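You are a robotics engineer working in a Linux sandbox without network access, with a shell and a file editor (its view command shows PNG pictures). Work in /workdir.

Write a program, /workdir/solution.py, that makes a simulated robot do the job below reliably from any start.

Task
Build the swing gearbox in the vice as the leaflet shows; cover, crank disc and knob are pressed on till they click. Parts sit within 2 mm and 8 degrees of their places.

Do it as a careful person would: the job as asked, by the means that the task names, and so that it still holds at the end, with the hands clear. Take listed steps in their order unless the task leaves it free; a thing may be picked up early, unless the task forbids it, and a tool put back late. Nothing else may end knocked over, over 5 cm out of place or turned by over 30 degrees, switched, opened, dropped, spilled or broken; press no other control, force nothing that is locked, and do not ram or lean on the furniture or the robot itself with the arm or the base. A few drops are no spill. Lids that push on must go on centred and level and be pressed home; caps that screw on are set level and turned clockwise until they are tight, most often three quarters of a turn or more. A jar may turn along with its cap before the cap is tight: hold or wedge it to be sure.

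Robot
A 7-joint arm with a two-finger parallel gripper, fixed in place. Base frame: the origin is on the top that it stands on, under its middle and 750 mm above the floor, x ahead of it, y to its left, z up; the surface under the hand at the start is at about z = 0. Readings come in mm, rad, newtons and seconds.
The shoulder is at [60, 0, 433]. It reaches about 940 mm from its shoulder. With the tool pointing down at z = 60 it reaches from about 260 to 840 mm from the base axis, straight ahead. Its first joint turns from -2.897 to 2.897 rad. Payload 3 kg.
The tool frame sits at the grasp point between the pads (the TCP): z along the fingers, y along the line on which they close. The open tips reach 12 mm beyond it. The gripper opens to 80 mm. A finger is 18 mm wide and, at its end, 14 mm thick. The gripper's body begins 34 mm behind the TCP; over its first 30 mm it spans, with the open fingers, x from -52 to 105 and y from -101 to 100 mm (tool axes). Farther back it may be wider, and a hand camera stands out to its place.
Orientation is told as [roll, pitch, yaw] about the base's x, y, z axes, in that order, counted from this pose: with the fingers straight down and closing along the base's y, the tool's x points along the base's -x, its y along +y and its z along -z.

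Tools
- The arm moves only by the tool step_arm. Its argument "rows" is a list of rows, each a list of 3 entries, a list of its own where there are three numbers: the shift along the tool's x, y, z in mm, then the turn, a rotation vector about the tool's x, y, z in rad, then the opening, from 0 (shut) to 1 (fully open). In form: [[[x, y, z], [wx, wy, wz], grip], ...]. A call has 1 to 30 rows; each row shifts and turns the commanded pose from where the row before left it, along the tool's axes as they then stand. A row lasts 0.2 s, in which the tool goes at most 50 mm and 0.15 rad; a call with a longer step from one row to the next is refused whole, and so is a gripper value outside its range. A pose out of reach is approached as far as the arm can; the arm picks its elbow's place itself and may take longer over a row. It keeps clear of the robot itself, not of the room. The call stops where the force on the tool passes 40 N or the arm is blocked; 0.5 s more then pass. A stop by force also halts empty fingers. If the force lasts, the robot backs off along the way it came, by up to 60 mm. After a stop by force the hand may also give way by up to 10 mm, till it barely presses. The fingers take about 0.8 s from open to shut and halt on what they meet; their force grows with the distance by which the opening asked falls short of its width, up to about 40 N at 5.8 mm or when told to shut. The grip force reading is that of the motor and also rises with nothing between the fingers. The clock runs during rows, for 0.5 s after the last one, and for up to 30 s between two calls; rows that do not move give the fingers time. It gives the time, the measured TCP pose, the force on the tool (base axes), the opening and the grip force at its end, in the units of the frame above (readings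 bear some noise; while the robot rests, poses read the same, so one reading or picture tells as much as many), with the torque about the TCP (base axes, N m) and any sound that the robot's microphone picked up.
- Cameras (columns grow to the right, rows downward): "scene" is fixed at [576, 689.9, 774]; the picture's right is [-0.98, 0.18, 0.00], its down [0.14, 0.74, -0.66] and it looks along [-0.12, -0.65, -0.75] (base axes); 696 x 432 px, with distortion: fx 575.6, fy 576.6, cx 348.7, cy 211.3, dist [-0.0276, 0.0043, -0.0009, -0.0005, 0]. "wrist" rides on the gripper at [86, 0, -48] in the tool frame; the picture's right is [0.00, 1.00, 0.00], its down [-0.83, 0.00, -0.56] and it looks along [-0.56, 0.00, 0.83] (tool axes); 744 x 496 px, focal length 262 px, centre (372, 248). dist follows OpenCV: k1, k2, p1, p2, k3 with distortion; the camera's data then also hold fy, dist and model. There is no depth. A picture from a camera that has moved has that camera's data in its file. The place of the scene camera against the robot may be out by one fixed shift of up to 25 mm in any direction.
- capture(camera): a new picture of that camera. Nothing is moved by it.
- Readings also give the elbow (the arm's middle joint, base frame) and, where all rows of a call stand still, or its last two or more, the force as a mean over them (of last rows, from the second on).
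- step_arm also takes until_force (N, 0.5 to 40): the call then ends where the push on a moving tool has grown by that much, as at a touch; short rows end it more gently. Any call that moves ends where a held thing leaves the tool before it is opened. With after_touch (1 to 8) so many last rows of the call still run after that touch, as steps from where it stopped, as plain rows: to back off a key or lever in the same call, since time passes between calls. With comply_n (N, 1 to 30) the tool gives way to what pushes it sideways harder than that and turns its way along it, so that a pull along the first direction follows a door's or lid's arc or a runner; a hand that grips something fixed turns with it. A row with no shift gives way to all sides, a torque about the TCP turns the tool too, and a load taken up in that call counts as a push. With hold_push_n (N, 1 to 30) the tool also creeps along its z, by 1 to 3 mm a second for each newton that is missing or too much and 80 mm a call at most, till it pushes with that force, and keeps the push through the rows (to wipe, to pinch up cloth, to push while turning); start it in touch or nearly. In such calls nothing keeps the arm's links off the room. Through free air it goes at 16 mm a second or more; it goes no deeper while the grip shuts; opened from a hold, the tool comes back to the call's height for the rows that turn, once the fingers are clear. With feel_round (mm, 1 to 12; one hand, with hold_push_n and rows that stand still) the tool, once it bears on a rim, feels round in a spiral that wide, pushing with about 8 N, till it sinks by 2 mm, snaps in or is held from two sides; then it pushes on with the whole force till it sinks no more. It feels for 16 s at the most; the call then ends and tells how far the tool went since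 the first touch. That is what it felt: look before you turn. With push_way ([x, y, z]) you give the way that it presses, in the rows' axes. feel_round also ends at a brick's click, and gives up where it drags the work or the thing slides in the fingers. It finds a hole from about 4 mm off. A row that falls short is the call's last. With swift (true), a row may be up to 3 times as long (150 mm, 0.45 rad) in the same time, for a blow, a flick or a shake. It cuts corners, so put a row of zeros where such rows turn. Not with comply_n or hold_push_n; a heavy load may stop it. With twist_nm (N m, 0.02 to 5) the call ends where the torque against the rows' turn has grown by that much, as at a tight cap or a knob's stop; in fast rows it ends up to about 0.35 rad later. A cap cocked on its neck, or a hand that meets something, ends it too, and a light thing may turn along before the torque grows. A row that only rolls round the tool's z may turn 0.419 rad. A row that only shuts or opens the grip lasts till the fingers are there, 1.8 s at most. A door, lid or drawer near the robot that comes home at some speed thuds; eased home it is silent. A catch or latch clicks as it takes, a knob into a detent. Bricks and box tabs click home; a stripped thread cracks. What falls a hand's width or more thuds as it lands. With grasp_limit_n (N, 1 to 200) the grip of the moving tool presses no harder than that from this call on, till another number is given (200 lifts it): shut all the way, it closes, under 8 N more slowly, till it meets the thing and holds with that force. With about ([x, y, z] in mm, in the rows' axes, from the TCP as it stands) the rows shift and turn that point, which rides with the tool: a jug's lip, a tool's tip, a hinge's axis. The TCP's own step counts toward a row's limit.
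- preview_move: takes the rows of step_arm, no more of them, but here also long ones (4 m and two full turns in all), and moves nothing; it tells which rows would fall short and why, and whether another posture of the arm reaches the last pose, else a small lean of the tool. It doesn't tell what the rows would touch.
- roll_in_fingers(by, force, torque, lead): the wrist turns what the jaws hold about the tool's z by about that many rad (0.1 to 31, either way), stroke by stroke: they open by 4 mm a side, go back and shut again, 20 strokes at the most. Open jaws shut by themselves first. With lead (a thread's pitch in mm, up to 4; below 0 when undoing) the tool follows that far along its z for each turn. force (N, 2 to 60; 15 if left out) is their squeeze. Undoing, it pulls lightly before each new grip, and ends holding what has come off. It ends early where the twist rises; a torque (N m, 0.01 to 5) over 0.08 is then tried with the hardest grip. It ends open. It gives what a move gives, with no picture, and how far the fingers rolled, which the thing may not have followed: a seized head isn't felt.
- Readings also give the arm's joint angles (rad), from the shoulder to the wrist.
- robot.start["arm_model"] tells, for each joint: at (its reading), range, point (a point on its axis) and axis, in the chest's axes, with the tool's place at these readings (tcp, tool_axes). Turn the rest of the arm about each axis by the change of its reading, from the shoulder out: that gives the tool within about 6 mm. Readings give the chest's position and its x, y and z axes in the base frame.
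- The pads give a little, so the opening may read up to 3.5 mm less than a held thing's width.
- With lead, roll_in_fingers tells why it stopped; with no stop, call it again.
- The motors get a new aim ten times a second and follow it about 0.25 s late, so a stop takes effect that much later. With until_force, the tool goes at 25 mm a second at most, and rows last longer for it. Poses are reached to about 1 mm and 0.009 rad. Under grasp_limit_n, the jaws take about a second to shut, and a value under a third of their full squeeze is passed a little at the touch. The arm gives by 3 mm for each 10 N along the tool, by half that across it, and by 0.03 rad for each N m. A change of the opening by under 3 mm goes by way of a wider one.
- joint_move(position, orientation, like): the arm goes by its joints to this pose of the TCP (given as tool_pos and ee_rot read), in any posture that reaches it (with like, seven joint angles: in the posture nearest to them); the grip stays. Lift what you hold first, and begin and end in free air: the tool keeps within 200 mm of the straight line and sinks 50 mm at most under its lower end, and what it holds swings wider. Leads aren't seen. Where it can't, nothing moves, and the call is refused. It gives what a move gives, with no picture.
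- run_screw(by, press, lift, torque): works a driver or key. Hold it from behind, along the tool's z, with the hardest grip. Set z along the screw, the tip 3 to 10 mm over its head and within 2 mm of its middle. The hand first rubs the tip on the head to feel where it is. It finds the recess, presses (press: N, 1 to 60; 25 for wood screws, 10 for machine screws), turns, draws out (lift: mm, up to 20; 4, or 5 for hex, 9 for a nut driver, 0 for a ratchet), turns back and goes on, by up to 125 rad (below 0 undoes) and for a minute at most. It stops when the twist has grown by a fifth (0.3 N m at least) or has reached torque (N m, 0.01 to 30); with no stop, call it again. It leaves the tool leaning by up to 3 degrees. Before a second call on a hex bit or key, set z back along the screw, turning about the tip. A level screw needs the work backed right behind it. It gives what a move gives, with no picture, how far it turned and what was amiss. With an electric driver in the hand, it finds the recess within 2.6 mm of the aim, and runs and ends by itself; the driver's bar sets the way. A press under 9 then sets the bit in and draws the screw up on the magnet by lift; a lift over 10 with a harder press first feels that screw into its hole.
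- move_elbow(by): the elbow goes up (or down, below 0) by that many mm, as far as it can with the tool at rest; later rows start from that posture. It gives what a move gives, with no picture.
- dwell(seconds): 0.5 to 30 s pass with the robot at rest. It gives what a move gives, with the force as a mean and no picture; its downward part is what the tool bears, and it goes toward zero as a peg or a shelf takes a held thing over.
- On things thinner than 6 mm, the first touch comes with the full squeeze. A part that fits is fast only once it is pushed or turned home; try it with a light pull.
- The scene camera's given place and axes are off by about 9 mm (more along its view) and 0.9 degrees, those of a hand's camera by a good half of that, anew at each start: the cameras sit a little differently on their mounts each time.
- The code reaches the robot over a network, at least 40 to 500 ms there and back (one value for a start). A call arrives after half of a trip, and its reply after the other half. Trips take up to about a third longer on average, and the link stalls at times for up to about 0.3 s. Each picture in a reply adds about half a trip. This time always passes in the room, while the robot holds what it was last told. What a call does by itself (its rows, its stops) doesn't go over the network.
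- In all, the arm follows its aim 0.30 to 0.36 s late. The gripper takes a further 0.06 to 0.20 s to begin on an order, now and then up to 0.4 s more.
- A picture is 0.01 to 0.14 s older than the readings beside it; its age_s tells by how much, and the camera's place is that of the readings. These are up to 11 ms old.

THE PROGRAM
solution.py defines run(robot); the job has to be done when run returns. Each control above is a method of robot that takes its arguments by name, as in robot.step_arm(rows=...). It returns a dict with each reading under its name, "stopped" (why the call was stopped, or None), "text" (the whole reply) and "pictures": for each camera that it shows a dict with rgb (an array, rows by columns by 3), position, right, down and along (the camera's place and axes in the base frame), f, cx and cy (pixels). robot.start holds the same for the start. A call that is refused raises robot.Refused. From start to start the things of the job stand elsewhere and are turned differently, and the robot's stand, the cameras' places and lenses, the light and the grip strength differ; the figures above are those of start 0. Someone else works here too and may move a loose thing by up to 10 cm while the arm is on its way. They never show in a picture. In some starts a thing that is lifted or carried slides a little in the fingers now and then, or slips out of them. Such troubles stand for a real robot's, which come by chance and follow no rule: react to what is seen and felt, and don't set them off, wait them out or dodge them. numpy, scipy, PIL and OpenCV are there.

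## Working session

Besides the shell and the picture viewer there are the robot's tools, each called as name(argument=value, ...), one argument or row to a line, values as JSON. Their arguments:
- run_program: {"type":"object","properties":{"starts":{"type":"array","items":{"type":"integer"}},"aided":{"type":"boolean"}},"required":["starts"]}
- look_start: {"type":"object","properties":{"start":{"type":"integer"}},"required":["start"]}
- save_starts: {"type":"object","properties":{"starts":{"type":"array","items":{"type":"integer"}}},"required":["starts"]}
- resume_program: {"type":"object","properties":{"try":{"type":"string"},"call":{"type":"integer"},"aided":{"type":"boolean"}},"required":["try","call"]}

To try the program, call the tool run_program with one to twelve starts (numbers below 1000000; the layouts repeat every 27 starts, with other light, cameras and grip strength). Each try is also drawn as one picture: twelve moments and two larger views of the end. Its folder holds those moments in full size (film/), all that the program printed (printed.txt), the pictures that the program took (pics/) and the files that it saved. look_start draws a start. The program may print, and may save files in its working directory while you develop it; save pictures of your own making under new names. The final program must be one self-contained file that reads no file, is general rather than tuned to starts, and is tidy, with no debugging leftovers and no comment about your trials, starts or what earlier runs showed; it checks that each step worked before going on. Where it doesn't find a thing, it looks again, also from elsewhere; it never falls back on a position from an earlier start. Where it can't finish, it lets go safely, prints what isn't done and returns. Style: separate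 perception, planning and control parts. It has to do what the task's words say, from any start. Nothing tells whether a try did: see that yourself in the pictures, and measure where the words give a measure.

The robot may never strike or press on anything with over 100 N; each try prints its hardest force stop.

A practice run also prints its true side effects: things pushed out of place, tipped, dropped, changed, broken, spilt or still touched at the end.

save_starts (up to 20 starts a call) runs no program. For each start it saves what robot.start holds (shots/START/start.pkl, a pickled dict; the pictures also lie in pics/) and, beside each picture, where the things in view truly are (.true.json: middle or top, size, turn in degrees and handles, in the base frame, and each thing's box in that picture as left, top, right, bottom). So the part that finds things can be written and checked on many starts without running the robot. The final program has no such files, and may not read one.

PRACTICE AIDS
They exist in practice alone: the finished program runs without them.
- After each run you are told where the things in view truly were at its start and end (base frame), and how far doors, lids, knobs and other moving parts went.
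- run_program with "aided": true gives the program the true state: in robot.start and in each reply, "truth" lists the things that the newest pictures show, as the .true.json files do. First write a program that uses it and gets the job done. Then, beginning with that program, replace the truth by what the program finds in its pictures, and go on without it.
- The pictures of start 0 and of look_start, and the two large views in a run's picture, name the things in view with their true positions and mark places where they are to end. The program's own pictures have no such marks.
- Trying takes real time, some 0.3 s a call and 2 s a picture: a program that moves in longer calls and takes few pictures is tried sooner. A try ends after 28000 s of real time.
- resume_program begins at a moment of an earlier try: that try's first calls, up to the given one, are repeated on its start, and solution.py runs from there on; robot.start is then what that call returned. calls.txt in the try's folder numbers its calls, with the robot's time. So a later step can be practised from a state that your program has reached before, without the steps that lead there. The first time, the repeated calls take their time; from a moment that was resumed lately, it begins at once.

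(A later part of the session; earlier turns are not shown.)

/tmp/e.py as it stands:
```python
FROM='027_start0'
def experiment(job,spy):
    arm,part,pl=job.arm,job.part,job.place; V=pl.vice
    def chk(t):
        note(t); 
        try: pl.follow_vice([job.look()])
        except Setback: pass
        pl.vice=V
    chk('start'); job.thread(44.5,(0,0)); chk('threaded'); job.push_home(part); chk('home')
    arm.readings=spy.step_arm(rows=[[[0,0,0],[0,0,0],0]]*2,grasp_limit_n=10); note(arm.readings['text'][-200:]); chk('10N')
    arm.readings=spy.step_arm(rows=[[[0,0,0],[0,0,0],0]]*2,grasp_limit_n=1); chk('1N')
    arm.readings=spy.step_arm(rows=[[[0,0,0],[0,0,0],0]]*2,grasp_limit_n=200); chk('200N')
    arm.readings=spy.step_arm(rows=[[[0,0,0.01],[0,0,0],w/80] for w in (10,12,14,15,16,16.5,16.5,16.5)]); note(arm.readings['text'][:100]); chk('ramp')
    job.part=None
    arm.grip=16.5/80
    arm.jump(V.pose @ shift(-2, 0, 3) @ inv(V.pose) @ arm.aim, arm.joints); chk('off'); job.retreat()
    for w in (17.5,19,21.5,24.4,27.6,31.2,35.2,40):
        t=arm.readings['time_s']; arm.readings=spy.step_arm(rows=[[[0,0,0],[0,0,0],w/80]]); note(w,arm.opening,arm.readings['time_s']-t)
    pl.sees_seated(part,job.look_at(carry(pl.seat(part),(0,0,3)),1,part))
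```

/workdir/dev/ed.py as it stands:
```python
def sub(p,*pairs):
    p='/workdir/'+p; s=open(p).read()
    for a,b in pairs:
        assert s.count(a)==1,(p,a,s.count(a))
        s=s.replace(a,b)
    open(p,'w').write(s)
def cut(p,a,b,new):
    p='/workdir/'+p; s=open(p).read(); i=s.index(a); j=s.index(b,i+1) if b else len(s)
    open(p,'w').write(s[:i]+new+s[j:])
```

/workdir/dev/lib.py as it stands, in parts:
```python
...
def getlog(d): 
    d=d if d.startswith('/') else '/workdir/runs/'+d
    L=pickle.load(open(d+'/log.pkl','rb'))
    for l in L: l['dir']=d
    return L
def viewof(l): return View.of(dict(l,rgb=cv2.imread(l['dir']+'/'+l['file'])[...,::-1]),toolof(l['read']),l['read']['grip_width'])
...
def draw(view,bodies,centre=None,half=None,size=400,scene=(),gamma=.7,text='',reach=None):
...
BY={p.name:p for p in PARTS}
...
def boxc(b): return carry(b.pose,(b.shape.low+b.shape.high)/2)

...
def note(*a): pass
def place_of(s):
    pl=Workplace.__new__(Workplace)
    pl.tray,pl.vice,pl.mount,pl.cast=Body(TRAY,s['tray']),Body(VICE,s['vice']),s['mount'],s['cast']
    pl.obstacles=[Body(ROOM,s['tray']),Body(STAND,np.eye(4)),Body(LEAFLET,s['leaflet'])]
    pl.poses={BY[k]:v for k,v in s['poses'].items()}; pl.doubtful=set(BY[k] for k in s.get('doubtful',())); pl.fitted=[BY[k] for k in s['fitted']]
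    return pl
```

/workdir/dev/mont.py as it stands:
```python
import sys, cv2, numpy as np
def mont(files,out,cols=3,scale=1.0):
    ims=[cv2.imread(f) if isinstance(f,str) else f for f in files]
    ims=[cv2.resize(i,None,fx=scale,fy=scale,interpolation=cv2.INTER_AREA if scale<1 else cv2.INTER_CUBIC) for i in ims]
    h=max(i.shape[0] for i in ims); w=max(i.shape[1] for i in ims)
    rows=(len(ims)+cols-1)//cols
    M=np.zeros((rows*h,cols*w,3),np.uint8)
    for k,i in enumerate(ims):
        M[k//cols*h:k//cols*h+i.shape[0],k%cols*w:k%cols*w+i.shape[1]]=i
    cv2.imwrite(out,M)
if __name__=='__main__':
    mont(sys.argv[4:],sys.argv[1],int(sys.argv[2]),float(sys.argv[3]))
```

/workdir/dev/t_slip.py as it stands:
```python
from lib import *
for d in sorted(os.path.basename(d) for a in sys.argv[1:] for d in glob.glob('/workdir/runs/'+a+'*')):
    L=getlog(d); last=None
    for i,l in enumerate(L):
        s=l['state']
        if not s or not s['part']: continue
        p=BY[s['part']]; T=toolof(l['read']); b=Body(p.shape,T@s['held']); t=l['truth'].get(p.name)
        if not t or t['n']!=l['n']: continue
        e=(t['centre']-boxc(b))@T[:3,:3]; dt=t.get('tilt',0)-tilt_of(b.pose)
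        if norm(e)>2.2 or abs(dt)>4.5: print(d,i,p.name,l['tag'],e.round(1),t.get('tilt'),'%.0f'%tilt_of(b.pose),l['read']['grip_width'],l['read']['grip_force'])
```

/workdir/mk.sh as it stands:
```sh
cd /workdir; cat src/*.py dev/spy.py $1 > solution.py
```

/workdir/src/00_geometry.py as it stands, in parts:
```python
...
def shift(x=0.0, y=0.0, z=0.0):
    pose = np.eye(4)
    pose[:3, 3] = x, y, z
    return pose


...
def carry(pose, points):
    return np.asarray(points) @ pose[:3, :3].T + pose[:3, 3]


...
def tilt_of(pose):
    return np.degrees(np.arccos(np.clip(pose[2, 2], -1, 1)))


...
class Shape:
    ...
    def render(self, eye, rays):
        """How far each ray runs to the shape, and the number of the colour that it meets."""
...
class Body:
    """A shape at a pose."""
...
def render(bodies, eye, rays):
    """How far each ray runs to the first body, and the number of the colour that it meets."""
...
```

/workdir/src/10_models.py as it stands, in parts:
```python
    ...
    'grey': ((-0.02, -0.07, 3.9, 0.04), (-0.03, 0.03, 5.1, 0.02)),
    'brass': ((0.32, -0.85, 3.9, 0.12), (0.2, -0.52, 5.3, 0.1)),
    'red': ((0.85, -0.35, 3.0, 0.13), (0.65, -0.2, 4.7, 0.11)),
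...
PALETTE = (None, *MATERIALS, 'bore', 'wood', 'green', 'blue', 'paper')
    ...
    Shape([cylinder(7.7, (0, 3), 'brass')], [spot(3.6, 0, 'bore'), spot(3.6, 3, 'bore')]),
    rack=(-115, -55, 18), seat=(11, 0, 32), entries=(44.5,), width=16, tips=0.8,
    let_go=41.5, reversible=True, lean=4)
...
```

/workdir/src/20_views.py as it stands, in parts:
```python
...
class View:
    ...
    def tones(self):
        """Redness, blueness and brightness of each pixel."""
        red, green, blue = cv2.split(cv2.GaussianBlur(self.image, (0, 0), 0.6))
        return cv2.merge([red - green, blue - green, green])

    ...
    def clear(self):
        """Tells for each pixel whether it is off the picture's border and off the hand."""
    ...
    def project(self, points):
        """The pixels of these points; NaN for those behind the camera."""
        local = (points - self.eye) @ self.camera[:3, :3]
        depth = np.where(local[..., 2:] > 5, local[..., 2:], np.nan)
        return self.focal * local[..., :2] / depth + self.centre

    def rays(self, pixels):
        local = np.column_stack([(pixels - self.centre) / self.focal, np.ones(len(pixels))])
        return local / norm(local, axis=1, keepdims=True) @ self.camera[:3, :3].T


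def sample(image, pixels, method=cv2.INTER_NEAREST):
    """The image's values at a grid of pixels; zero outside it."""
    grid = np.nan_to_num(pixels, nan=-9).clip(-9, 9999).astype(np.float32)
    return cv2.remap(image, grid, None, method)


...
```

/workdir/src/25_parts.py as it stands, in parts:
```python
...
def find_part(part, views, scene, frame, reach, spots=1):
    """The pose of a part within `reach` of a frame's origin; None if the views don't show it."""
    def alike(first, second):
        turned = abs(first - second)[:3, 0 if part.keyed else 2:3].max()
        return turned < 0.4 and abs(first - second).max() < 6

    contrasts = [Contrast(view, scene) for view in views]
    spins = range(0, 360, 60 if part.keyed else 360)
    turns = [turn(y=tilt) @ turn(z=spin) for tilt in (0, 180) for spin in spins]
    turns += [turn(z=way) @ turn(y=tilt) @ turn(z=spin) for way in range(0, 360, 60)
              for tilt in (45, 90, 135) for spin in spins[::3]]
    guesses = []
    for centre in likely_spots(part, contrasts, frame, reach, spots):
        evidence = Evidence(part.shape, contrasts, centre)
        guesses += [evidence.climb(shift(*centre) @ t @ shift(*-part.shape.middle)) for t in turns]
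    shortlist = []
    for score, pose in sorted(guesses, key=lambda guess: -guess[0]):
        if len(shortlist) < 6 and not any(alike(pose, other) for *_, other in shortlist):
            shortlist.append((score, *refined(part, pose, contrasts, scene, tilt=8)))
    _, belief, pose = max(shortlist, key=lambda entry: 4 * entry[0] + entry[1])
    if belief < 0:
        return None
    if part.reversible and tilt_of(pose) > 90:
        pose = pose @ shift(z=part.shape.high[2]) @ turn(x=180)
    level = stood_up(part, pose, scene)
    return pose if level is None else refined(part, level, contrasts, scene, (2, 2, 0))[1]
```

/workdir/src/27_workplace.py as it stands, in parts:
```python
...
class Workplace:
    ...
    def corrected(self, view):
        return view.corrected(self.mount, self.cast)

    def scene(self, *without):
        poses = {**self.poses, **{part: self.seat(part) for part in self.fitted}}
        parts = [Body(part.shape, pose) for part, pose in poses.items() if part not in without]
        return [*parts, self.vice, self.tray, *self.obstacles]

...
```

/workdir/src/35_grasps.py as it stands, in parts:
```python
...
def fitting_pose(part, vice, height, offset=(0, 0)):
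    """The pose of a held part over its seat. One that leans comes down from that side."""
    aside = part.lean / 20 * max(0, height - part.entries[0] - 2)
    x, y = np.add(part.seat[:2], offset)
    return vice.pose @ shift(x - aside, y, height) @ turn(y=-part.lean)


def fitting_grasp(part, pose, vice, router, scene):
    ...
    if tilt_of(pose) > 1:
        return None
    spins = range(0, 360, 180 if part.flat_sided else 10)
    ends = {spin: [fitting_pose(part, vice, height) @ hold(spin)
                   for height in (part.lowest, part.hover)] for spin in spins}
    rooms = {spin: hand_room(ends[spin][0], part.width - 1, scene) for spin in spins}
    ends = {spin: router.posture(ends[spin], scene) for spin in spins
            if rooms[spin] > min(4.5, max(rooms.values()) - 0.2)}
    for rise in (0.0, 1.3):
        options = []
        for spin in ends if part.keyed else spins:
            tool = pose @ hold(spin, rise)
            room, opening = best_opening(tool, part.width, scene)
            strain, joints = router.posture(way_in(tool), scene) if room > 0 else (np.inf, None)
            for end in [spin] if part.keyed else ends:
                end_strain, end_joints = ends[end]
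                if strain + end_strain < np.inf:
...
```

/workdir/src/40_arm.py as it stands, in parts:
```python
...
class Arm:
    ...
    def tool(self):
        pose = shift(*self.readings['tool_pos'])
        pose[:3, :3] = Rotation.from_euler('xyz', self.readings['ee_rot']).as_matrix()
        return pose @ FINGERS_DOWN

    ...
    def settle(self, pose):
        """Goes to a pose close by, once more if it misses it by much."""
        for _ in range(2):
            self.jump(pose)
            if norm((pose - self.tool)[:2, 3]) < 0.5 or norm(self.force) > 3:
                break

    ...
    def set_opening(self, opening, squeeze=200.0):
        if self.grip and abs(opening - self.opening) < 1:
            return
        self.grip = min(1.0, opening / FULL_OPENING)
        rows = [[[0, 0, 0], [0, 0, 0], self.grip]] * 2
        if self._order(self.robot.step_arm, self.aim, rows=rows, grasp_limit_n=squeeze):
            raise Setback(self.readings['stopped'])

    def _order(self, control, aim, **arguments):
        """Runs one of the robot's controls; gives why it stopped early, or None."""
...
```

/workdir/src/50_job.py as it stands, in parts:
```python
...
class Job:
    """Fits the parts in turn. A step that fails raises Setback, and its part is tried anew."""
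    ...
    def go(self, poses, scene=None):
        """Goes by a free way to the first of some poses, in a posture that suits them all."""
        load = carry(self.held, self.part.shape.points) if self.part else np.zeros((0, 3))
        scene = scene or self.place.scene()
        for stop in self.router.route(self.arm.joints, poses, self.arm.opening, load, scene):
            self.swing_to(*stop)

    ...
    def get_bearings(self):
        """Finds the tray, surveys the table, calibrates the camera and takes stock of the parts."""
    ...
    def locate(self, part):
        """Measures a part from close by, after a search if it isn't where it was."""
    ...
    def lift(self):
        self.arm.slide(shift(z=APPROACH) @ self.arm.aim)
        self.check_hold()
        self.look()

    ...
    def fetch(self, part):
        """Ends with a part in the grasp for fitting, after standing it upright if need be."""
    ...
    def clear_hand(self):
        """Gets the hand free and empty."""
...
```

```bash
cd /workdir; ./py t_sum.py 031; sed -i 's/norm(e)>1.7 or abs(dt)>2.5/norm(e)>2.2 or abs(dt)>4.5/' dev/t_slip.py; ./py t_slip.py 031
```

```text
031_start12 n 0 xy 0.0 z 0.0..0.0 tilt 0 yaw 0 | thr -8 insp nan pre 2.2 0.1 blue nan snaps 0 F 14 ARM 99
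      # SETBACK thrust washer the fingers did not close on it as expected
      # SETBACK thrust washer it is nowhere to be seen
      # SETBACK thrust washer it is nowhere to be seen
      # SETBACK thrust washer it is nowhere to be seen
031_start17 n 8 xy 1.6 z 0.0..1.2 tilt 0 yaw 1 | thr 0 insp -0.5 pre 0.6 0.4 blue 0.91 snaps 3 F 3 ARM 99
      # SAG [[1.3, 0.0], [0.9, 0.0], [0.8, 3.6], [-1.4, 6.2]]
031_start19 n 8 xy 1.0 z 0.0..1.2 tilt 0 yaw 4 | thr 0 insp -0.9 pre 0.9 0.4 blue 0.93 snaps 3 F 3 ARM 99
031_start20 n 8 xy 1.0 z 0.0..1.2 tilt 0 yaw 1 | thr 0 insp -1.5 pre 1.3 1.4 blue 0.87 snaps 3 F 2 ARM 99
031_start21 n 8 xy 0.2 z 0.0..1.2 tilt 0 yaw 0 | thr 0 insp -1.1 pre 1.1 0.6 blue 0.89 snaps 3 F 10 ARM 99
      # SAG [[1.1, 0.0], [0.2, 2.1], [0.9, 4.3], [0.8, 5.3]]
031_start22 n 8 xy 1.5 z 0.0..1.2 tilt 0 yaw 0 | thr 0 insp -1.5 pre 0.8 0.4 blue 0.88 snaps 3 F 3 ARM 99
      # SAG [[-0.3, 0.0], [-1.1, 1.7], [-1.4, 3.1], [-2.0, 5.0], [-3.0, 8.8], [-3.3, 10.6], [-3.1, 11.7]]
031_start23 n 8 xy 1.6 z 0.0..1.2 tilt 0 yaw 1 | thr 0 insp -1.1 pre -8.0 1.4 blue 0.91 snaps 3 F 2 ARM 99
      # SAG [[1.1, 0.0], [1.0, 2.3], [1.3, 3.6], [-0.5, 5.7]]
      # SETBACK pull knob it is no longer where it was
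031_start24 n 8 xy 1.2 z 0.0..1.2 tilt 0 yaw 0 | thr 0 insp -1.1 pre 0.5 0.7 blue 0.92 snaps 3 F 9 ARM 99
031_start25 n 8 xy 1.4 z 0.0..1.2 tilt 0 yaw 1 | thr 0 insp -0.3 pre 0.8 1.4 blue 0.90 snaps 3 F 2 ARM 99
      # REFUSED joint_move it found no way there; nothing moved
031_start26 n 8 xy 2.0 z 0.0..1.2 tilt 0 yaw 2 | thr 0 insp -1.7 pre 0.9 0.6 blue 0.86 snaps 3 F 3 ARM 99
031_start23 50 clutch spring thread/look [ 0.1 -0.2 -4. ] 0 0 10.7 18.4
031_start23 67 crank disc fetch/set_down/look [-0.3 -0.1 -0.9] 5 0 21.2 25.3
031_start24 47 clutch spring fetch/grip/look [ 0.2 -0.2 -0.4] 5 0 10.6 17.3
031_start24 48 clutch spring bring/lift/look [ 0.1 -0.7 -1.2] 5 0 10.6 17.8
031_start24 49 clutch spring bring/look [ 0.5 -0.6 -1.2] 5 0 10.6 17.7
031_start24 50 clutch spring thread/look [ 0.8  0.1 -0.7] 5 0 10.6 17.2
031_start25 80 pull knob fetch/lift/look [ 2.2  0.5 -0.4] 92 90 15.7 26.0
031_start25 81 pull knob fetch/set_down/look [ 2.1 -0.1 -0.7] 2 0 15.7 26.3
```

```bash
cd /workdir; f() { cut -c1-150 | sed 's/swing_to\///g; s/ q3 -\?0.0//'; }; grep -B9 -m1 "SETBACK" runs/031_start12/notes.txt | f; grep "^#" runs/031_start12/notes.txt | head -8; for d in runs/029* runs/030* runs/031*; do grep -m1 -B1 "fetch/grip/set_opening" $d/notes.txt | sed 's/.*grip\/[a-z_/]* //; s/q3.*//' | tr '\n' ' '; echo ${d#runs/}; done; cat > /tmp/t.py <<'E'
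from lib import *
ims=[]
L=getlog('031_start12')
for i in (8,14,15,16):
    l=L[i]; pl=place_of(l['state']); v=pl.corrected(viewof(l)); t=l['truth']['thrust washer']; print(l['tag'],t)
    ims.append(draw(v,[],np.array(t['centre']),25,320))
cv2.imwrite('/workdir/v/a.png',np.hstack(ims))
E
./py /tmp/t.py | tail -1
```

```text
16 32s fetch/approach/set_opening [ 61.   36.7 175.4] y-74 F [-0. -1.  0.] w 28.4 q3 0.3 
17 35s fetch/approach/go/jump [-27.    0.2 102.9] y-2 F [-0.  1.  1.] w 28.4 q3 0.1 
18 37s fetch/approach/go/jump [-115.   -55.3   66.2] y70 F [-0.  0.  0.] w 28.4 q3 -0.1 
19 fetch/approach/look x008.png
# pregrasp 2.18 0.12
20 40s fetch/grip/slide [-115.7  -54.7   34.8] y70 F [-1. -2. -0.] w 28.4 q3 -0.1 
21 41s fetch/grip/settle/jump [-114.9  -55.3   31.8] y70 F [-0.  1.  1.] w 28.4 q3 -0.1 
22 42s fetch/grip/set_opening [-110.   -56.5   33.9] y70 F [11. -6.  6.] w 2.7 q3 -0.1 
23 44s fetch/grip/set_opening [-109.5  -56.8   33.8] y70 F [ 0. -0.  0.] w 27.6 q3 -0.1 
# SETBACK thrust washer the fingers did not close on it as expected
# on seat thrust washer [-125.95  -54.93  -14.03] 0.00 0.00
# grasp thrust washer True 0.00 180.00
# pregrasp 2.18 0.12
# SETBACK thrust washer the fingers did not close on it as expected
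# rough vice [-0.01 -0.24] [-0.15  0.07]
# vice 1.03 [-0.13  0.07  0.  ] 0.15
# SETBACK thrust washer it is nowhere to be seen
# rough vice [-0.01 -0.24] [-0.1   0.13]
[-115.2  -55.1   31.3] y80 F [0. 0. 0.] w 28.1  [-115.2  -55.    31.3] y80 F [-0.  1. -0.] w 14.3  029_start1
[-115.   -55.4   30.7] y-100 F [ 1. -0.  0.] w 28.0  [-115.   -55.5   30.6] y-100 F [-1. -0. -0.] w 14.1  029_start2
[-115.   -55.    30.9] y-100 F [ 0. -0. -0.] w 28.0  [-115.   -54.8   31. ] y-100 F [ 0. -1. -0.] w 13.9  029_start3
[-115.   -54.9   29.9] y80 F [-0.  0. -0.] w 27.9  [-114.9  -54.9   29.7] y80 F [0. 0. 0.] w 14.2  029_start5
[-114.7  -54.7   31.3] y70 F [ 1. -1.  0.] w 28.4  [-114.8  -54.7   31.3] y70 F [ 0. -0. -0.] w 14.1  029_start6
[-115.3  -55.2   30.9] y80 F [ 0. -0.  1.] w 27.8  [-115.3  -55.2   30.8] y80 F [ 0.  0. -1.] w 13.6  029_start9
[-114.7  -55.6   31.1] y70 F [1. 0. 0.] w 27.8  [-114.7  -55.7   31.1] y70 F [ 0.  1. -1.] w 14.2  030_start10
[-115.1  -55.2   30.8] y80 F [-0.  0.  0.] w 27.7  [-115.1  -55.1   30.7] y80 F [ 1.  0. -1.] w 13.9  030_start11
[-114.9  -55.2   31.2] y70 F [-0.  1.  1.] w 28.4  [-114.9  -55.2   31.1] y70 F [-1. -1. -0.] w 13.8  030_start12
[-115.  -55.   31.] y40 F [ 0. -0.  0.] w 28.3  [-115.   -55.1   30.9] y40 F [ 0. -1.  1.] w 13.9  030_start13
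[-115.3  -55.3   30.7] y80 F [ 0. -1. -0.] w 27.3  [-115.5  -55.3   31.5] y80 F [-1.  0. -0.] w 14.0  030_start15
[-114.9  -55.5   31.2] y60 F [-1.  1.  0.] w 27.6  [-114.9  -55.5   31.2] y60 F [0. 1. 0.] w 14.0  030_start16
[-115.   -54.9   30.9] y70 F [0. 0. 0.] w 28.2  [-115.   -54.9   30.9] y70 F [-0. -0.  1.] w 14.1  030_start17
[-114.9  -54.8   31. ] y70 F [ 0. -0. -1.] w 27.9  [-115.   -54.8   31. ] y70 F [-1.  0.  0.] w 14.5  030_start18
[-115.4  -54.4   31.3] y80 F [ 0. -0. -1.] w 28.4  [-115.4  -54.5   31.3] y80 F [-1. -1.  1.] w 13.8  030_start7
[-114.4  -55.1   31. ] y80 F [0. 1. 1.] w 27.4  [-114.5  -55.1   31.1] y80 F [ 0. -0.  0.] w 13.9  030_start8
[-114.9  -55.3   31.8] y70 F [-0.  1.  1.] w 28.4  [-110.   -56.5   33.9] y70 F [11. -6.  6.] w 2.7  031_start12
[-115.   -54.7   30.9] y70 F [-0.  1.  0.] w 28.1  [-115.1  -54.7   30.9] y70 F [0. 0. 0.] w 14.2  031_start17
[-115.1  -55.    30.5] y70 F [ 1. -0.  0.] w 28.0  [-115.1  -55.    30.6] y70 F [0. 0. 0.] w 13.8  031_start19
[-115.   -54.9   30.8] y-140 F [0. 1. 0.] w 27.9  [-115.   -55.    30.7] y-140 F [-1.  1.  1.] w 14.5  031_start20
[-115.3  -54.7   30.9] y80 F [-1. -0. -0.] w 28.0  [-115.3  -54.7   30.9] y80 F [ 0.  0. -0.] w 14.0  031_start21
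[-114.4  -54.9   31.5] y70 F [-0.  0.  0.] w 27.9  [-114.4  -54.9   31.4] y70 F [ 0. -0.  0.] w 13.6  031_start22
[-114.8  -55.5   31.7] y60 F [ 0. -0.  0.] w 27.5  [-115.   -55.4   31.7] y60 F [-1.  0. -0.] w 14.2  031_start23
[-114.8  -55.2   30.7] y70 F [ 0.  0. -0.] w 27.4  [-114.8  -55.2   30.6] y70 F [ 0.  0. -0.] w 13.7  031_start24
[-114.9  -55.1   31.1] y-100 F [-0. -0.  0.] w 28.4  [-114.9  -55.1   31.1] y-100 F [-0.  0. -0.] w 13.9  031_start25
[-114.8  -54.8   31.4] y70 F [-0.  0.  0.] w 28.6  [-114.9  -54.8   31.4] y70 F [ 0. -0.  0.] w 13.9  031_start26
locate/look_at/look {'name': 'thrust washer', 'centre': [342.0, 208.0, 15.0], 'size': [16.0, 16.0, 3.0], 'yaw': 71.0, 'tilt': 90, 'foot_top_z': [5.0, 26.0], 'n': 50}
```

View /workdir/v/a.png

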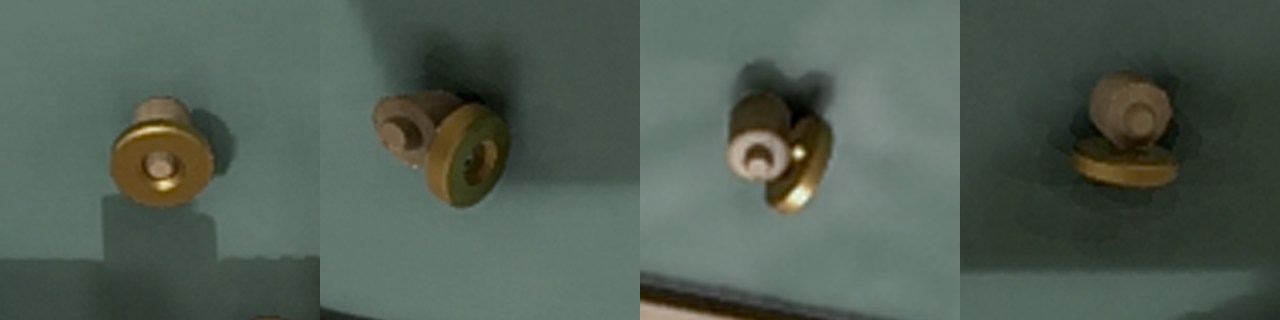

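```bash
cd /workdir; cat > /tmp/p.py <<'E'
from ed import *
sub('src/10_models.py',("tips=0.8,","tips=-0.2,"),("lean=4)","lean=7)"))
sub('src/35_grasps.py',("aside = part.lean / 20 * max","aside = part.lean / 35 * max"),("for rise in (0.0, 1.3):","for rise in (0.0, 0.9, 1.5):"))
sub('src/40_arm.py',("norm((pose - self.tool)[:2, 3]) < 0.5","norm((pose - self.tool)[:3, 3]) < 0.6"))
sub('src/25_parts.py',("    if belief < 0:\n","    note('found', belief, [np.round([s, b, tilt_of(p)], 1).tolist() for s, b, p in shortlist])\n    if belief < 0:\n"))
E
./py /tmp/p.py; cat > dev/t_loc.py <<'E'
"""re-run find_part on the close views of runs; args: half runs..."""
import lib
from lib import *
runs=sorted(os.path.basename(d) for a in sys.argv[2:] for d in glob.glob('/workdir/runs/'+a+'*'))
N=[]; lib.note=lambda *a: N.append(a); k=0; ONLY=os.environ.get('ONLY','')
for d in runs:
    L=getlog(d); I=[i for i,l in enumerate(L) if l['tag'].endswith('locate/look_at/look')]
    for j in range(0,len(I)-2,3):
        G=[L[i] for i in I[j:j+3]]; l=G[-1]; p=BY[l['part']]
        if ONLY and p.name.split()[1] not in ONLY: continue
        k+=1
        if k%2!=int(sys.argv[1]): continue
        pl=place_of(l['state']); vs=[pl.corrected(viewof(x)) for x in G]; m=carry(pl.poses[p],p.shape.middle); t=l['truth'].get(p.name); N.clear()
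        P=find_part(p,vs,pl.scene(p),shift(*m[:2]),(130,130),2); b=[n for n in N if n[0]=='found'][-1]
        fresh=t['n']>=G[0]['n']; tt=t.get('tilt',0); tt=min(tt,180-tt) if p.reversible else tt
        e=None if P is None else (norm(boxc(Body(p.shape,P))-t['centre']),tilt_of(P)-tt)
        if e is None or e[0]>1.6 or abs(e[1])>4 or b[1]<0.5:
            print(d,I[j],p.name,'at',carry(inv(pl.vice.pose),t['centre']).round(),'tilt',tt,'off %.0f'%norm(m-t['centre']),'' if fresh else 'STALE','err',e and np.round(e,1),'%.1f'%b[1],b[2][:3])
print(k,'cases')
E
cat > loc.sh <<'E'
cd /workdir; (./py t_loc.py 0 "$@" > /tmp/a & ./py t_loc.py 1 "$@" > /tmp/b; wait); sort /tmp/a /tmp/b
E
sh loc.sh 029 030 031
```

```text
029_start2 22 crank gear at [   1. -222.   21.] tilt 0 off 12  err [1.6 0. ] 2.6 [[1.1, 2.6, 0.4], [0.6, -0.7, 110.8], [0.5, -0.9, 110.9]]
029_start6 71 crank disc at [270. -71.   7.] tilt 0 off 252  err None -1.6 [[0.0, -2.8, 27.6], [0.0, -2.9, 17.4], [0.0, -2.9, 17.1]]
029_start6 79 crank disc at [270. -71.   7.] tilt 0 off 246  err None -1.5 [[0.1, -1.9, 40.6], [0.1, -1.8, 179.1], [0.1, -1.9, 118.1]]
030_start15 78 crank disc at [12.  3. 75.] tilt 0 off 3  err [46.2 28.8] 1.8 [[0.0, 1.8, 28.8], [0.0, 1.0, 3.9], [0.0, 0.6, 145.1]]
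030_start18 22 crank gear at [   1. -219.   21.] tilt 0 off 13  err [1.7 0. ] 2.4 [[1.2, 2.4, 0.5], [0.8, 0.0, 114.0], [0.7, 0.7, 113.4]]
031_start12 14 thrust washer at [-108.  -57.   14.] tilt 90 off 9  err None -3.3 [[0.0, -3.3, 0.0], [0.0, -3.3, 180.0], [0.0, -3.3, 0.0]]
031_start20 64 pull knob at [ 4. 85. 18.] tilt 0 off 378  err None -0.0 [[0.2, -0.2, 13.8], [0.2, -0.0, 120.3], [0.2, -0.6, 157.1]]
031_start21 15 crank gear at [34. 97. 34.] tilt 0 off 13  err [1.7 0. ] 1.9 [[1.0, 1.9, 1.1], [0.7, -0.1, 125.4], [0.7, -0.2, 122.4]]
031_start23 61 crank disc at [232.  43.   8.] tilt 0 off 3  err [0.9 5.4] 3.7 [[1.3, 3.7, 5.4], [1.3, 2.1, 19.4], [1.2, 1.9, 8.3]]
031_start24 61 crank disc at [-91. 159.   7.] tilt 0 off 601  err None -3.0 [[0.0, -3.1, 19.9], [0.0, -3.1, 9.3], [0.0, -3.0, 58.4]]
115 cases
115 cases
```

```bash
cd /workdir; cat > dev/drops.py <<'E'


def _run(spy):
    job=Job(spy); job.get_bearings(); arm,pl=job.arm,job.place; rng=np.random.default_rng(int(abs(spy.start['tool_pos'][0]*10+spy.start['tool_pos'][1]*1000))+SEED)
    lost=set()
    for rnd in range(3):
        for part in DROP:
            if part in lost: continue
            for attempt in range(3):
                try:
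                    job.clear_hand()
                    if part in pl.doubtful: job.locate(part)
                    if not attempt and rnd:
                        t=spy.truth[part.name]; note('CASE',part.name,len(spy.log)-1,carry(inv(pl.tray.pose),t['centre']).round(),t.get('tilt',0))
                    job.fetch(part); job.lift(); break
                except Setback as e:
                    t=spy.truth[part.name]; note('SETBACK',part.name,len(spy.log)-1,e,carry(inv(pl.tray.pose),t['centre']).round(),t.get('tilt',0))
            else: lost.add(part); note('SETBACK LOST',part.name); continue
            if rnd: note('GOT',part.name)
            x=rng.choice([-1,1])*rng.uniform(80,170); y=rng.uniform(-130,60)
            try: job.go([shift(*carry(pl.tray.pose,(x,y,0))[:2]-arm.tool[:2,3],max(0,95-arm.tool[2,3]))@arm.tool])
            except Setback as e: note('SETBACK carry',e)
            v=rng.normal(0,7,2).tolist()+[0]; g=min(1,(arm.opening+14)/80)
            arm._order(spy.step_arm,arm.aim@shift(*np.multiply(v,4)),rows=[[v,[0,0,0],0]]+[[v,[0,0,0],g]]*3)
            arm.grip=g; arm.set_opening(0)
E
echo "SEED=0; DROP=PARTS" > /tmp/e.py; sh mk.sh "dev/drops.py /tmp/e.py"; cat > /tmp/t.py <<'E'
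from lib import *
L=getlog('031_start12')
for i in (8,14,15,16):
    l=L[i]; pl=place_of(l['state']); v=pl.corrected(viewof(l)); t=l['truth']['thrust washer']; u=v.project(np.array(t['centre'])).astype(int)
    T=v.tones[u[1]-15:u[1]+15,u[0]-15:u[0]+15].reshape(-1,3); T=T[T[:,1]<-0.55]; T=T[T[:,2].argsort()]
    print([np.median(c,0) for c in np.array_split(T,5)])
E
./py /tmp/t.py
```

```text
[array([ 0.33, -0.87,  3.86], dtype=float32), array([ 0.33, -0.87,  4.02], dtype=float32), array([ 0.32, -0.84,  4.03], dtype=float32), array([ 0.32, -0.83,  4.05], dtype=float32), array([ 0.26, -0.75,  4.29], dtype=float32)]
[array([ 0.07, -0.72,  3.25], dtype=float32), array([ 0.03, -0.71,  3.5 ], dtype=float32), array([-0.02, -0.68,  3.73], dtype=float32), array([ 0.22, -0.8 ,  3.87], dtype=float32), array([ 0.28, -0.77,  4.05], dtype=float32)]
[array([ 0.24, -0.71,  3.26], dtype=float32), array([ 0.3 , -0.82,  3.49], dtype=float32), array([ 0.23, -0.66,  3.67], dtype=float32), array([ 0.25, -0.71,  3.8 ], dtype=float32), array([ 0.25, -0.69,  4.19], dtype=float32)]
[array([ 0.16, -0.62,  3.12], dtype=float32), array([ 0.17, -0.77,  3.37], dtype=float32), array([ 0.26, -0.8 ,  3.73], dtype=float32), array([ 0.28, -0.78,  3.89], dtype=float32), array([ 0.27, -0.74,  4.11], dtype=float32)]
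```

```bash
cd /workdir; cat > /tmp/p.py <<'E'
from ed import *
sub('src/10_models.py',("((0.32, -0.85, 3.9, 0.12), (0.2, -0.52, 5.3, 0.1))","((0.22, -0.82, 3.3, 0.15), (0.24, -0.6, 5.3, 0.11))"))
sub('src/25_parts.py',("    _, belief, pose = max(shortlist","    score, belief, pose = max(shortlist"),("    if belief < 0:\n","    if score < 0.1 or belief < 0:\n"))
E
./py /tmp/p.py; sh mk.sh "dev/drops.py /tmp/e.py"; sh loc.sh 031_start12
```

```text
031_start12 14 thrust washer at [-108.  -57.   14.] tilt 90 off 9  err None -3.3 [[0.0, -3.3, 0.0], [0.0, -3.3, 180.0], [0.0, -3.3, 0.0]]
1 cases
1 cases
```

run_program(
  starts=[12,19,22,0],
  aided=true,
)

```text
start 12: the program ran to its end; ended at 1627 s after 965 calls; force stops 1, the hardest at 40 N; side effects: none; picture: runs/032_start12/film.png
truly, at the start (base frame, mm): thrust washer middle [335.0, 210.0, 20.0], turned 0.0 degrees; crank gear middle [468.0, 112.0, 21.0], turned 116.0 degrees; clutch shaft middle [335.0, 270.0, 42.0], turned 0.0 degrees; worm wheel middle [275.0, 285.0, 20.0], turned 0.0 degrees; clutch spring middle [335.0, 325.0, 20.0], turned 0.0 degrees; gearbox cover middle [595.0, 305.0, 21.0], turned 0.0 degrees; crank disc middle [570.0, 114.0, 8.0], turned 82.0 degrees; pull knob middle [485.0, 379.0, 11.0], turned 142.0 degrees; gearbox housing middle [458.0, 265.0, 35.0], turned 0.0 degrees; gearbox leaflet middle [508.0, 537.0, 133.0], turned 2.0 degrees; gearbox tray middle [450.0, 265.0, 11.0], turned 0.0 degrees
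truly, at the end (base frame, mm): thrust washer middle [592.0, 230.0, 10.0], turned -19.0 degrees; crank gear middle [291.0, 257.0, 29.0], turned 77.0 degrees; clutch shaft middle [334.0, 304.0, 36.0], turned -20.0 degrees; worm wheel middle [589.0, 237.0, 15.0], turned 116.0 degrees; clutch spring middle [362.0, 226.0, 14.0], turned 11.0 degrees; gearbox cover middle [595.0, 305.0, 21.0], turned 0.0 degrees; crank disc middle [588.0, 260.0, 20.0], turned -71.0 degrees; pull knob middle [615.0, 314.0, 32.0], turned -112.0 degrees; gearbox housing middle [458.0, 265.0, 35.0], turned 0.0 degrees; gearbox tray middle [450.0, 265.0, 11.0], turned 0.0 degrees; gearbox leaflet middle [508.0, 537.0, 133.0], turned 2.0 degrees; blue work shorts middle [905.0, 340.0, 29.0], its own corners (two of the hem, then the upper outer ends) [[951.0, 305.0, 2.0], [940.0, 402.0, 1.0], [946.0, 407.0, 35.0], [992.0, 341.0, 1.0]], the middle of its top edge [894.0, 429.0, 55.0], 24% lying open

start 19: the program ran to its end; ended at 1857 s after 1019 calls; force stops 0; side effects: none; picture: runs/032_start19/film.png
truly, at the start (base frame, mm): thrust washer middle [335.0, 210.0, 20.0], turned 0.0 degrees; crank gear middle [443.0, 112.0, 21.0], turned -88.0 degrees; clutch shaft middle [335.0, 270.0, 42.0], turned 0.0 degrees; worm wheel middle [275.0, 285.0, 20.0], turned 0.0 degrees; clutch spring middle [335.0, 325.0, 20.0], turned 0.0 degrees; gearbox cover middle [595.0, 305.0, 21.0], turned 0.0 degrees; crank disc middle [690.0, 288.0, 8.0], turned 20.0 degrees; pull knob middle [419.0, 388.0, 11.0], turned -149.0 degrees
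truly, at the end (base frame, mm): thrust washer middle [596.0, 176.0, 12.0], turned 19.0 degrees; crank gear middle [362.0, 254.0, 29.0], turned 61.0 degrees; clutch shaft middle [301.0, 240.0, 12.0], turned 73.0 degrees; worm wheel middle [553.0, 240.0, 12.0], turned 0.0 degrees; clutch spring middle [326.0, 207.0, 20.0], turned -34.0 degrees; gearbox cover middle [295.0, 194.0, 27.0], turned -132.0 degrees; pull knob middle [601.0, 257.0, 19.0], turned 54.0 degrees; gearbox housing middle [458.0, 265.0, 35.0], turned 0.0 degrees; gearbox tray middle [450.0, 265.0, 11.0], turned 0.0 degrees; blue work shorts middle [905.0, 340.0, 29.0], its own corners (two of the hem, then the upper outer ends) [[951.0, 305.0, 2.0], [940.0, 402.0, 1.0], [946.0, 407.0, 35.0], [992.0, 341.0, 1.0]], the middle of its top edge [894.0, 429.0, 55.0], 24% lying open; gearbox leaflet middle [432.0, 561.0, 133.0], turned 4.0 degrees

start 22: the program ran to its end; ended at 1410 s after 746 calls; force stops 15, the hardest at 40 N; side effects: gb cover is still touched; picture: runs/032_start22/film.png
truly, at the start (base frame, mm): thrust washer middle [385.0, -88.0, 20.0], turned -45.0 degrees; crank gear middle [490.0, 64.0, 21.0], turned 139.0 degrees; clutch shaft middle [428.0, -46.0, 42.0], turned -45.0 degrees; worm wheel middle [396.0, 7.0, 20.0], turned -45.0 degrees; clutch spring middle [467.0, -7.0, 20.0], turned -45.0 degrees; gearbox cover middle [636.0, -205.0, 21.0], turned -45.0 degrees; crank disc middle [513.0, -306.0, 8.0], turned 93.0 degrees; pull knob middle [571.0, -250.0, 19.0], turned 40.0 degrees; gearbox housing middle [511.0, -136.0, 35.0], turned -45.0 degrees; gearbox leaflet middle [615.0, 132.0, 133.0], turned -44.0 degrees; gearbox tray middle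 [506.0, -131.0, 11.0], turned -45.0 degrees
truly, at the end (base frame, mm): thrust washer middle [620.0, -146.0, 10.0], turned -98.0 degrees; crank gear middle [569.0, -252.0, 35.0], turned 142.0 degrees; clutch shaft middle [350.0, -295.0, 28.0], turned 20.0 degrees; worm wheel middle [622.0, -255.0, 12.0], turned -44.0 degrees; clutch spring middle [475.0, -33.0, 14.0], turned -41.0 degrees; gearbox cover middle [350.0, -289.0, 58.0], turned -91.0 degrees; crank disc middle [358.0, -292.0, 71.0], turned 41.0 degrees; pull knob middle [586.0, -269.0, 19.0], turned 37.0 degrees; gearbox housing middle [511.0, -136.0, 35.0], turned -45.0 degrees; gearbox tray middle [506.0, -131.0, 11.0], turned -45.0 degrees

start 0: the program ran to its end; ended at 1726 s after 907 calls; force stops 2, the hardest at 40 N; side effects: gb gear is still touched; picture: runs/032_start0/film.png
truly, at the start (base frame, mm): thrust washer middle [583.0, 286.0, 20.0], turned -135.0 degrees; crank gear middle [351.0, 190.0, 21.0], turned -141.0 degrees; clutch shaft middle [626.0, 244.0, 42.0], turned -135.0 degrees; worm wheel middle [679.0, 276.0, 20.0], turned -135.0 degrees; clutch spring middle [665.0, 205.0, 20.0], turned -135.0 degrees; gearbox cover middle [467.0, 35.0, 21.0], turned -135.0 degrees; crank disc middle [631.0, 165.0, 16.0], turned -175.0 degrees; pull knob middle [521.0, 326.0, 11.0], turned -154.0 degrees; gearbox housing middle [535.0, 160.0, 35.0], turned -135.0 degrees; gearbox tray middle [541.0, 166.0, 11.0], turned -135.0 degrees
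truly, at the end (base frame, mm): thrust washer middle [562.0, 251.0, 10.0], turned -135.0 degrees; crank gear middle [638.0, 296.0, 137.0], turned -122.0 degrees; clutch shaft middle [610.0, 300.0, 15.0], turned 140.0 degrees; worm wheel middle [610.0, 268.0, 12.0], turned -117.0 degrees; clutch spring middle [638.0, 281.0, 13.0], turned -164.0 degrees; gearbox cover middle [429.0, 469.0, 5.0], turned -84.0 degrees; crank disc middle [657.0, 270.0, 16.0], turned -59.0 degrees; gearbox housing middle [535.0, 160.0, 35.0], turned -135.0 degrees; gearbox tray middle [541.0, 166.0, 11.0], turned -135.0 degrees; gearbox leaflet middle [657.0, -90.0, 133.0], turned -127.0 degrees
```

```bash
cd /workdir; for d in runs/032*; do echo $d $(grep -c GOT $d/notes.txt); grep -E "^# (SETBACK|Trace)" $d/notes.txt | cut -c11-140; done
```

```text
runs/032_start0 3
crank disc 35 the fingers met something on the way to it [-63.  65.  16.] 0
crank disc 42 the fingers met something on the way to it [-63.  65.  16.] 0
thrust washer 83 it is nowhere to be seen [-76. -41.  10.] 0
thrust washer 98 it is nowhere to be seen [-76. -41.  10.] 0
thrust washer 113 it is nowhere to be seen [-76. -41.  10.] 0
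LOST thrust washer
clutch shaft 129 the fingers met something on the way to it [-144.  -45.   15.] 85
clutch shaft 133 the fingers met something on the way to it [-144.  -45.   15.] 85
clutch shaft 137 the fingers met something on the way to it [-144.  -45.   15.] 85
LOST clutch shaft
worm wheel 161 it is nowhere to be seen [-125.  -25.   17.] 25
worm wheel 185 it is nowhere to be seen [-125.  -25.   17.] 25
worm wheel 209 it is nowhere to be seen [-125.  -25.   17.] 25
LOST worm wheel
clutch spring 218 the fingers cannot get at it [-150.  -12.   13.] 90
clutch spring 230 the fingers met something on the way to it [-150.  -12.   13.] 90
clutch spring 234 the fingers did not close on it as expected [-150.  -12.   13.] 90
LOST clutch spring
gearbox cover 250 the fingers did not close on it as expected [ -27. -206.    5.] 180
gearbox cover 261 the force on the tool passed its limit at 40 N (the readings are from after the stop); the commanded pose is now
gearbox cover 272 the force on the tool passed its limit at 40 N (the readings are from after the stop); the commanded pose is now
LOST gearbox cover
crank gear 311 there is no free spot on the table [-163.  -26.   68.] 29
crank gear 311 there is no free spot on the table [-163.  -25.  102.] 29
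crank gear 311 there is no free spot on the table [-161.  -22.  137.] 29
LOST crank gear
crank disc 311 there is no free spot on the table [-156.    9.   16.] 0
crank disc 311 there is no free spot on the table [-156.    9.   16.] 0
crank disc 311 there is no free spot on the table [-156.    9.   16.] 0
LOST crank disc
pull knob 311 there is no free spot on the table [170.  -0.  19.] 0
pull knob 311 there is no free spot on the table [170.  -0.  19.] 0
pull knob 311 there is no free spot on the table [170.  -0.  19.] 0
LOST pull knob
runs/032_start12 6
gearbox cover 25 the fingers cannot get at it [145.  40.  20.] 0
gearbox cover 29 it is no longer where it was [145.  40.  20.] 0
gearbox cover 32 the fingers cannot get at it [145.  40.  20.] 0
LOST gearbox cover
thrust washer 62 it is nowhere to be seen [141. -35.   9.] 0
thrust washer 77 it is nowhere to be seen [141. -35.   9.] 0
thrust washer 92 it is nowhere to be seen [141. -35.   9.] 0
LOST thrust washer
clutch shaft 141 it is nowhere to be seen [-117.   35.   35.] 0
clutch shaft 177 it is nowhere to be seen [-117.   35.   35.] 0
clutch shaft 219 it is nowhere to be seen [-117.   35.   35.] 0
LOST clutch shaft
worm wheel 237 it is nowhere to be seen [141. -28.  14.] 168
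worm wheel 252 it is nowhere to be seen [141. -28.  14.] 168
worm wheel 267 it is nowhere to be seen [141. -28.  14.] 168
LOST worm wheel
clutch spring 279 stopped in row 1: the force on the tool passed its limit at 40 N (the readings are from after the stop); the com
clutch spring 282 the fingers cannot get at it [-88. -39.  13.] 0
clutch spring 286 the fingers met something on the way to it [-88. -39.  13.] 0
LOST clutch spring
crank gear 327 it slipped out of the fingers [  -6. -217.   20.] 0
crank gear 327 stopped in row 3: the held thing left the tool; the commanded pose is now the measured one [  -6. -217.   20.] 0
runs/032_start19 8
pull knob 46 it is no longer where it was [-109.  133.   11.] 0
thrust washer 61 the fingers cannot get at it [147. -89.  12.] 156
thrust washer 64 the fingers cannot get at it [147. -89.  12.] 156
thrust washer 67 the fingers cannot get at it [147. -89.  12.] 156
LOST thrust washer
clutch shaft 106 it is nowhere to be seen [-117.  -37.   36.] 0
clutch shaft 112 the fingers cannot get at it [-117.  -37.   36.] 0
clutch shaft 136 it is nowhere to be seen [-117.  -37.   36.] 0
LOST clutch shaft
worm wheel 154 it is nowhere to be seen [104. -25.  12.] 0
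worm wheel 169 it is nowhere to be seen [104. -25.  12.] 0
worm wheel 184 it is nowhere to be seen [104. -25.  12.] 0
LOST worm wheel
gearbox cover 214 the fingers cannot get at it [  -2. -221.    5.] 0
crank disc 241 it is nowhere to be seen [-164.  -82.   19.] 90
crank disc 256 it is nowhere to be seen [-164.  -82.   19.] 90
crank disc 271 it is nowhere to be seen [-164.  -82.   19.] 90
LOST crank disc
gearbox cover 326 the fingers cannot get at it [-86. -69.  16.] 5
runs/032_start22 2
crank disc 31 the force on the tool passed its limit at 40 N (the readings are from after the stop); the commanded pose is now the
thrust washer 70 it is nowhere to be seen [92. 70. 10.] 0
thrust washer 97 it is nowhere to be seen [92. 70. 10.] 0
thrust washer 124 it is nowhere to be seen [92. 70. 10.] 0
LOST thrust washer
clutch shaft 189 the camera cannot be brought near enough [   6. -226.   28.] 0
clutch shaft 189 the camera cannot be brought near enough [   6. -226.   28.] 0
clutch shaft 189 the camera cannot be brought near enough [   6. -226.   28.] 0
LOST clutch shaft
worm wheel 207 it is nowhere to be seen [170.  -6.  12.] 0
worm wheel 222 it is nowhere to be seen [170.  -6.  12.] 0
worm wheel 237 it is nowhere to be seen [170.  -6.  12.] 0
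LOST worm wheel
gearbox cover 246 the fingers cannot get at it [-96. -49.  21.] 14
gearbox cover 260 the force on the tool passed its limit at 40 N (the readings are from after the stop); the commanded pose is now
gearbox cover 260 the force on the tool passed its limit at 40 N (the readings are from after the stop); the commanded pose is now
LOST gearbox cover
crank disc 260 the force on the tool passed its limit at 40 N (the readings are from after the stop); the commanded pose is now th
crank disc 260 the force on the tool passed its limit at 40 N (the readings are from after the stop); the commanded pose is now th
crank disc 260 the force on the tool passed its limit at 40 N (the readings are from after the stop); the commanded pose is now th
LOST crank disc
pull knob 260 the force on the tool passed its limit at 40 N (the readings are from after the stop); the commanded pose is now the
pull knob 260 the force on the tool passed its limit at 40 N (the readings are from after the stop); the commanded pose is now the
pull knob 260 the force on the tool passed its limit at 40 N (the readings are from after the stop); the commanded pose is now the
LOST pull knob
crank gear 260 the force on the tool passed its limit at 40 N (the readings are from after the stop); the commanded pose is now th
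crank gear 260 the force on the tool passed its limit at 40 N (the readings are from after the stop); the commanded pose is now th
crank gear 260 the force on the tool passed its limit at 40 N (the readings are from after the stop); the commanded pose is now th
LOST crank gear
clutch spring 260 the force on the tool passed its limit at 40 N (the readings are from after the stop); the commanded pose is now
clutch spring 260 the force on the tool passed its limit at 40 N (the readings are from after the stop); the commanded pose is now
clutch spring 260 the force on the tool passed its limit at 40 N (the readings are from after the stop); the commanded pose is now
LOST clutch spring
```

```bash
cd /workdir; cat > /tmp/t.py <<'E'
from lib import *
runs=sorted(os.path.basename(d) for a in ('029','030','031') for d in glob.glob('/workdir/runs/'+a+'*'))[::2]
for d in runs:
    L=getlog(d); A={}
    for l in [l for l in L if 'look_at' in l['tag']][:12:2]:
        pl=place_of(l['state']); v=pl.corrected(viewof(l)); px=np.mgrid[:744:2,:496:2].T
        _,c=render(pl.scene(),v.eye,v.rays(px.reshape(-1,2))); c=c.reshape(px.shape[:2]); T=sample(v.tones,px); ok=sample(v.clear,px)>0
        for k in ('wood','brass','red'):
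            m=cv2.erode(np.uint8(c==PALETTE.index(k)),np.ones((3,3)))>0; A.setdefault(k,[]).append(T[m&ok])
    o=d
    for k,q in (('wood',[1,10,50,99]),('brass',[10,50,90]),('red',[10,50,90])):
        T=np.vstack(A[k])
        if len(T): o+=' %s r%s b%s'%(k[0],np.percentile(T[:,0],q),np.percentile(T[:,1],q))
    print(o)
E
./py /tmp/t.py
```

```text
029_start1 w r[-0.17  0.11  0.19  0.24] b[-0.43 -0.35 -0.27  0.23] b r[-0.03  0.25  0.29] b[-0.76 -0.56  0.04] r r[-0.04  0.06  0.83] b[-0.3  -0.12  0.03]
029_start3 w r[0.01 0.15 0.2  0.24] b[-0.43 -0.36 -0.3  -0.03] b r[-0.01  0.24  0.3 ] b[-0.77 -0.53 -0.06] r r[-0.04  0.69  0.85] b[-0.33 -0.2   0.05]
029_start6 w r[-0.14  0.13  0.19  0.25] b[-0.46 -0.35 -0.3   0.2 ] b r[0.06 0.28 0.3 ] b[-0.81 -0.71 -0.1 ] r r[0.33 0.35 0.99] b[-0.33 -0.03 -0.02]
030_start10 w r[-0.13  0.14  0.19  0.24] b[-0.43 -0.36 -0.3   0.19] b r[-0.04  0.26  0.3 ] b[-0.76 -0.59  0.04] r r[0.71 0.8  0.95] b[-0.41 -0.32 -0.27]
030_start12 w r[0.04 0.15 0.2  0.25] b[-0.47 -0.36 -0.31 -0.11] r r[0.75 0.84 0.94] b[-0.39 -0.33 -0.27]
030_start15 w r[-0.14  0.15  0.19  0.26] b[-0.46 -0.37 -0.3   0.17] b r[0.01 0.27 0.28] b[-0.75 -0.68  0.  ] r r[0.68 0.77 0.92] b[-0.39 -0.3  -0.26]
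030_start17 w r[-0.15  0.14  0.2   0.25] b[-0.45 -0.35 -0.3   0.21] b r[-0.03  0.26  0.29] b[-0.74 -0.58  0.04] r r[0.74 0.84 0.97] b[-0.38 -0.32 -0.28]
030_start7 w r[-0.12  0.14  0.19  0.25] b[-0.44 -0.35 -0.3   0.18] b r[-0.03  0.24  0.29] b[-0.74 -0.57  0.05] r r[0.64 0.75 1.  ] b[-0.41 -0.28 -0.23]
031_start12 w r[0.05 0.13 0.17 0.23] b[-0.4  -0.32 -0.24  0.  ] b r[-0.24  0.09  0.29] b[-0.81 -0.36 -0.11]
031_start19 w r[-0.15  0.14  0.2   0.24] b[-0.42 -0.35 -0.3   0.22] b r[-0.03  0.28  0.33] b[-0.82 -0.68  0.04] r r[-0.01  0.63  0.84] b[-0.34 -0.13  0.04]
031_start21 w r[-0.16  0.02  0.2   0.25] b[-0.45 -0.37 -0.32  0.23] b r[-0.02  0.28  0.3 ] b[-0.76 -0.69  0.03] r r[-0.03  0.33  0.79] b[-0.27 -0.02  0.03]
031_start23 w r[-0.15  0.14  0.2   0.24] b[-0.42 -0.35 -0.3   0.21] b r[-0.04  0.19  0.29] b[-0.73 -0.35  0.04] r r[0.77 0.84 0.9 ] b[-0.33 -0.31 -0.27]
031_start25 w r[0.04 0.14 0.19 0.25] b[-0.44 -0.35 -0.29 -0.  ] b r[0.02 0.27 0.31] b[-0.84 -0.66 -0.09] r r[0.75 0.84 0.9 ] b[-0.39 -0.33 -0.28]
```

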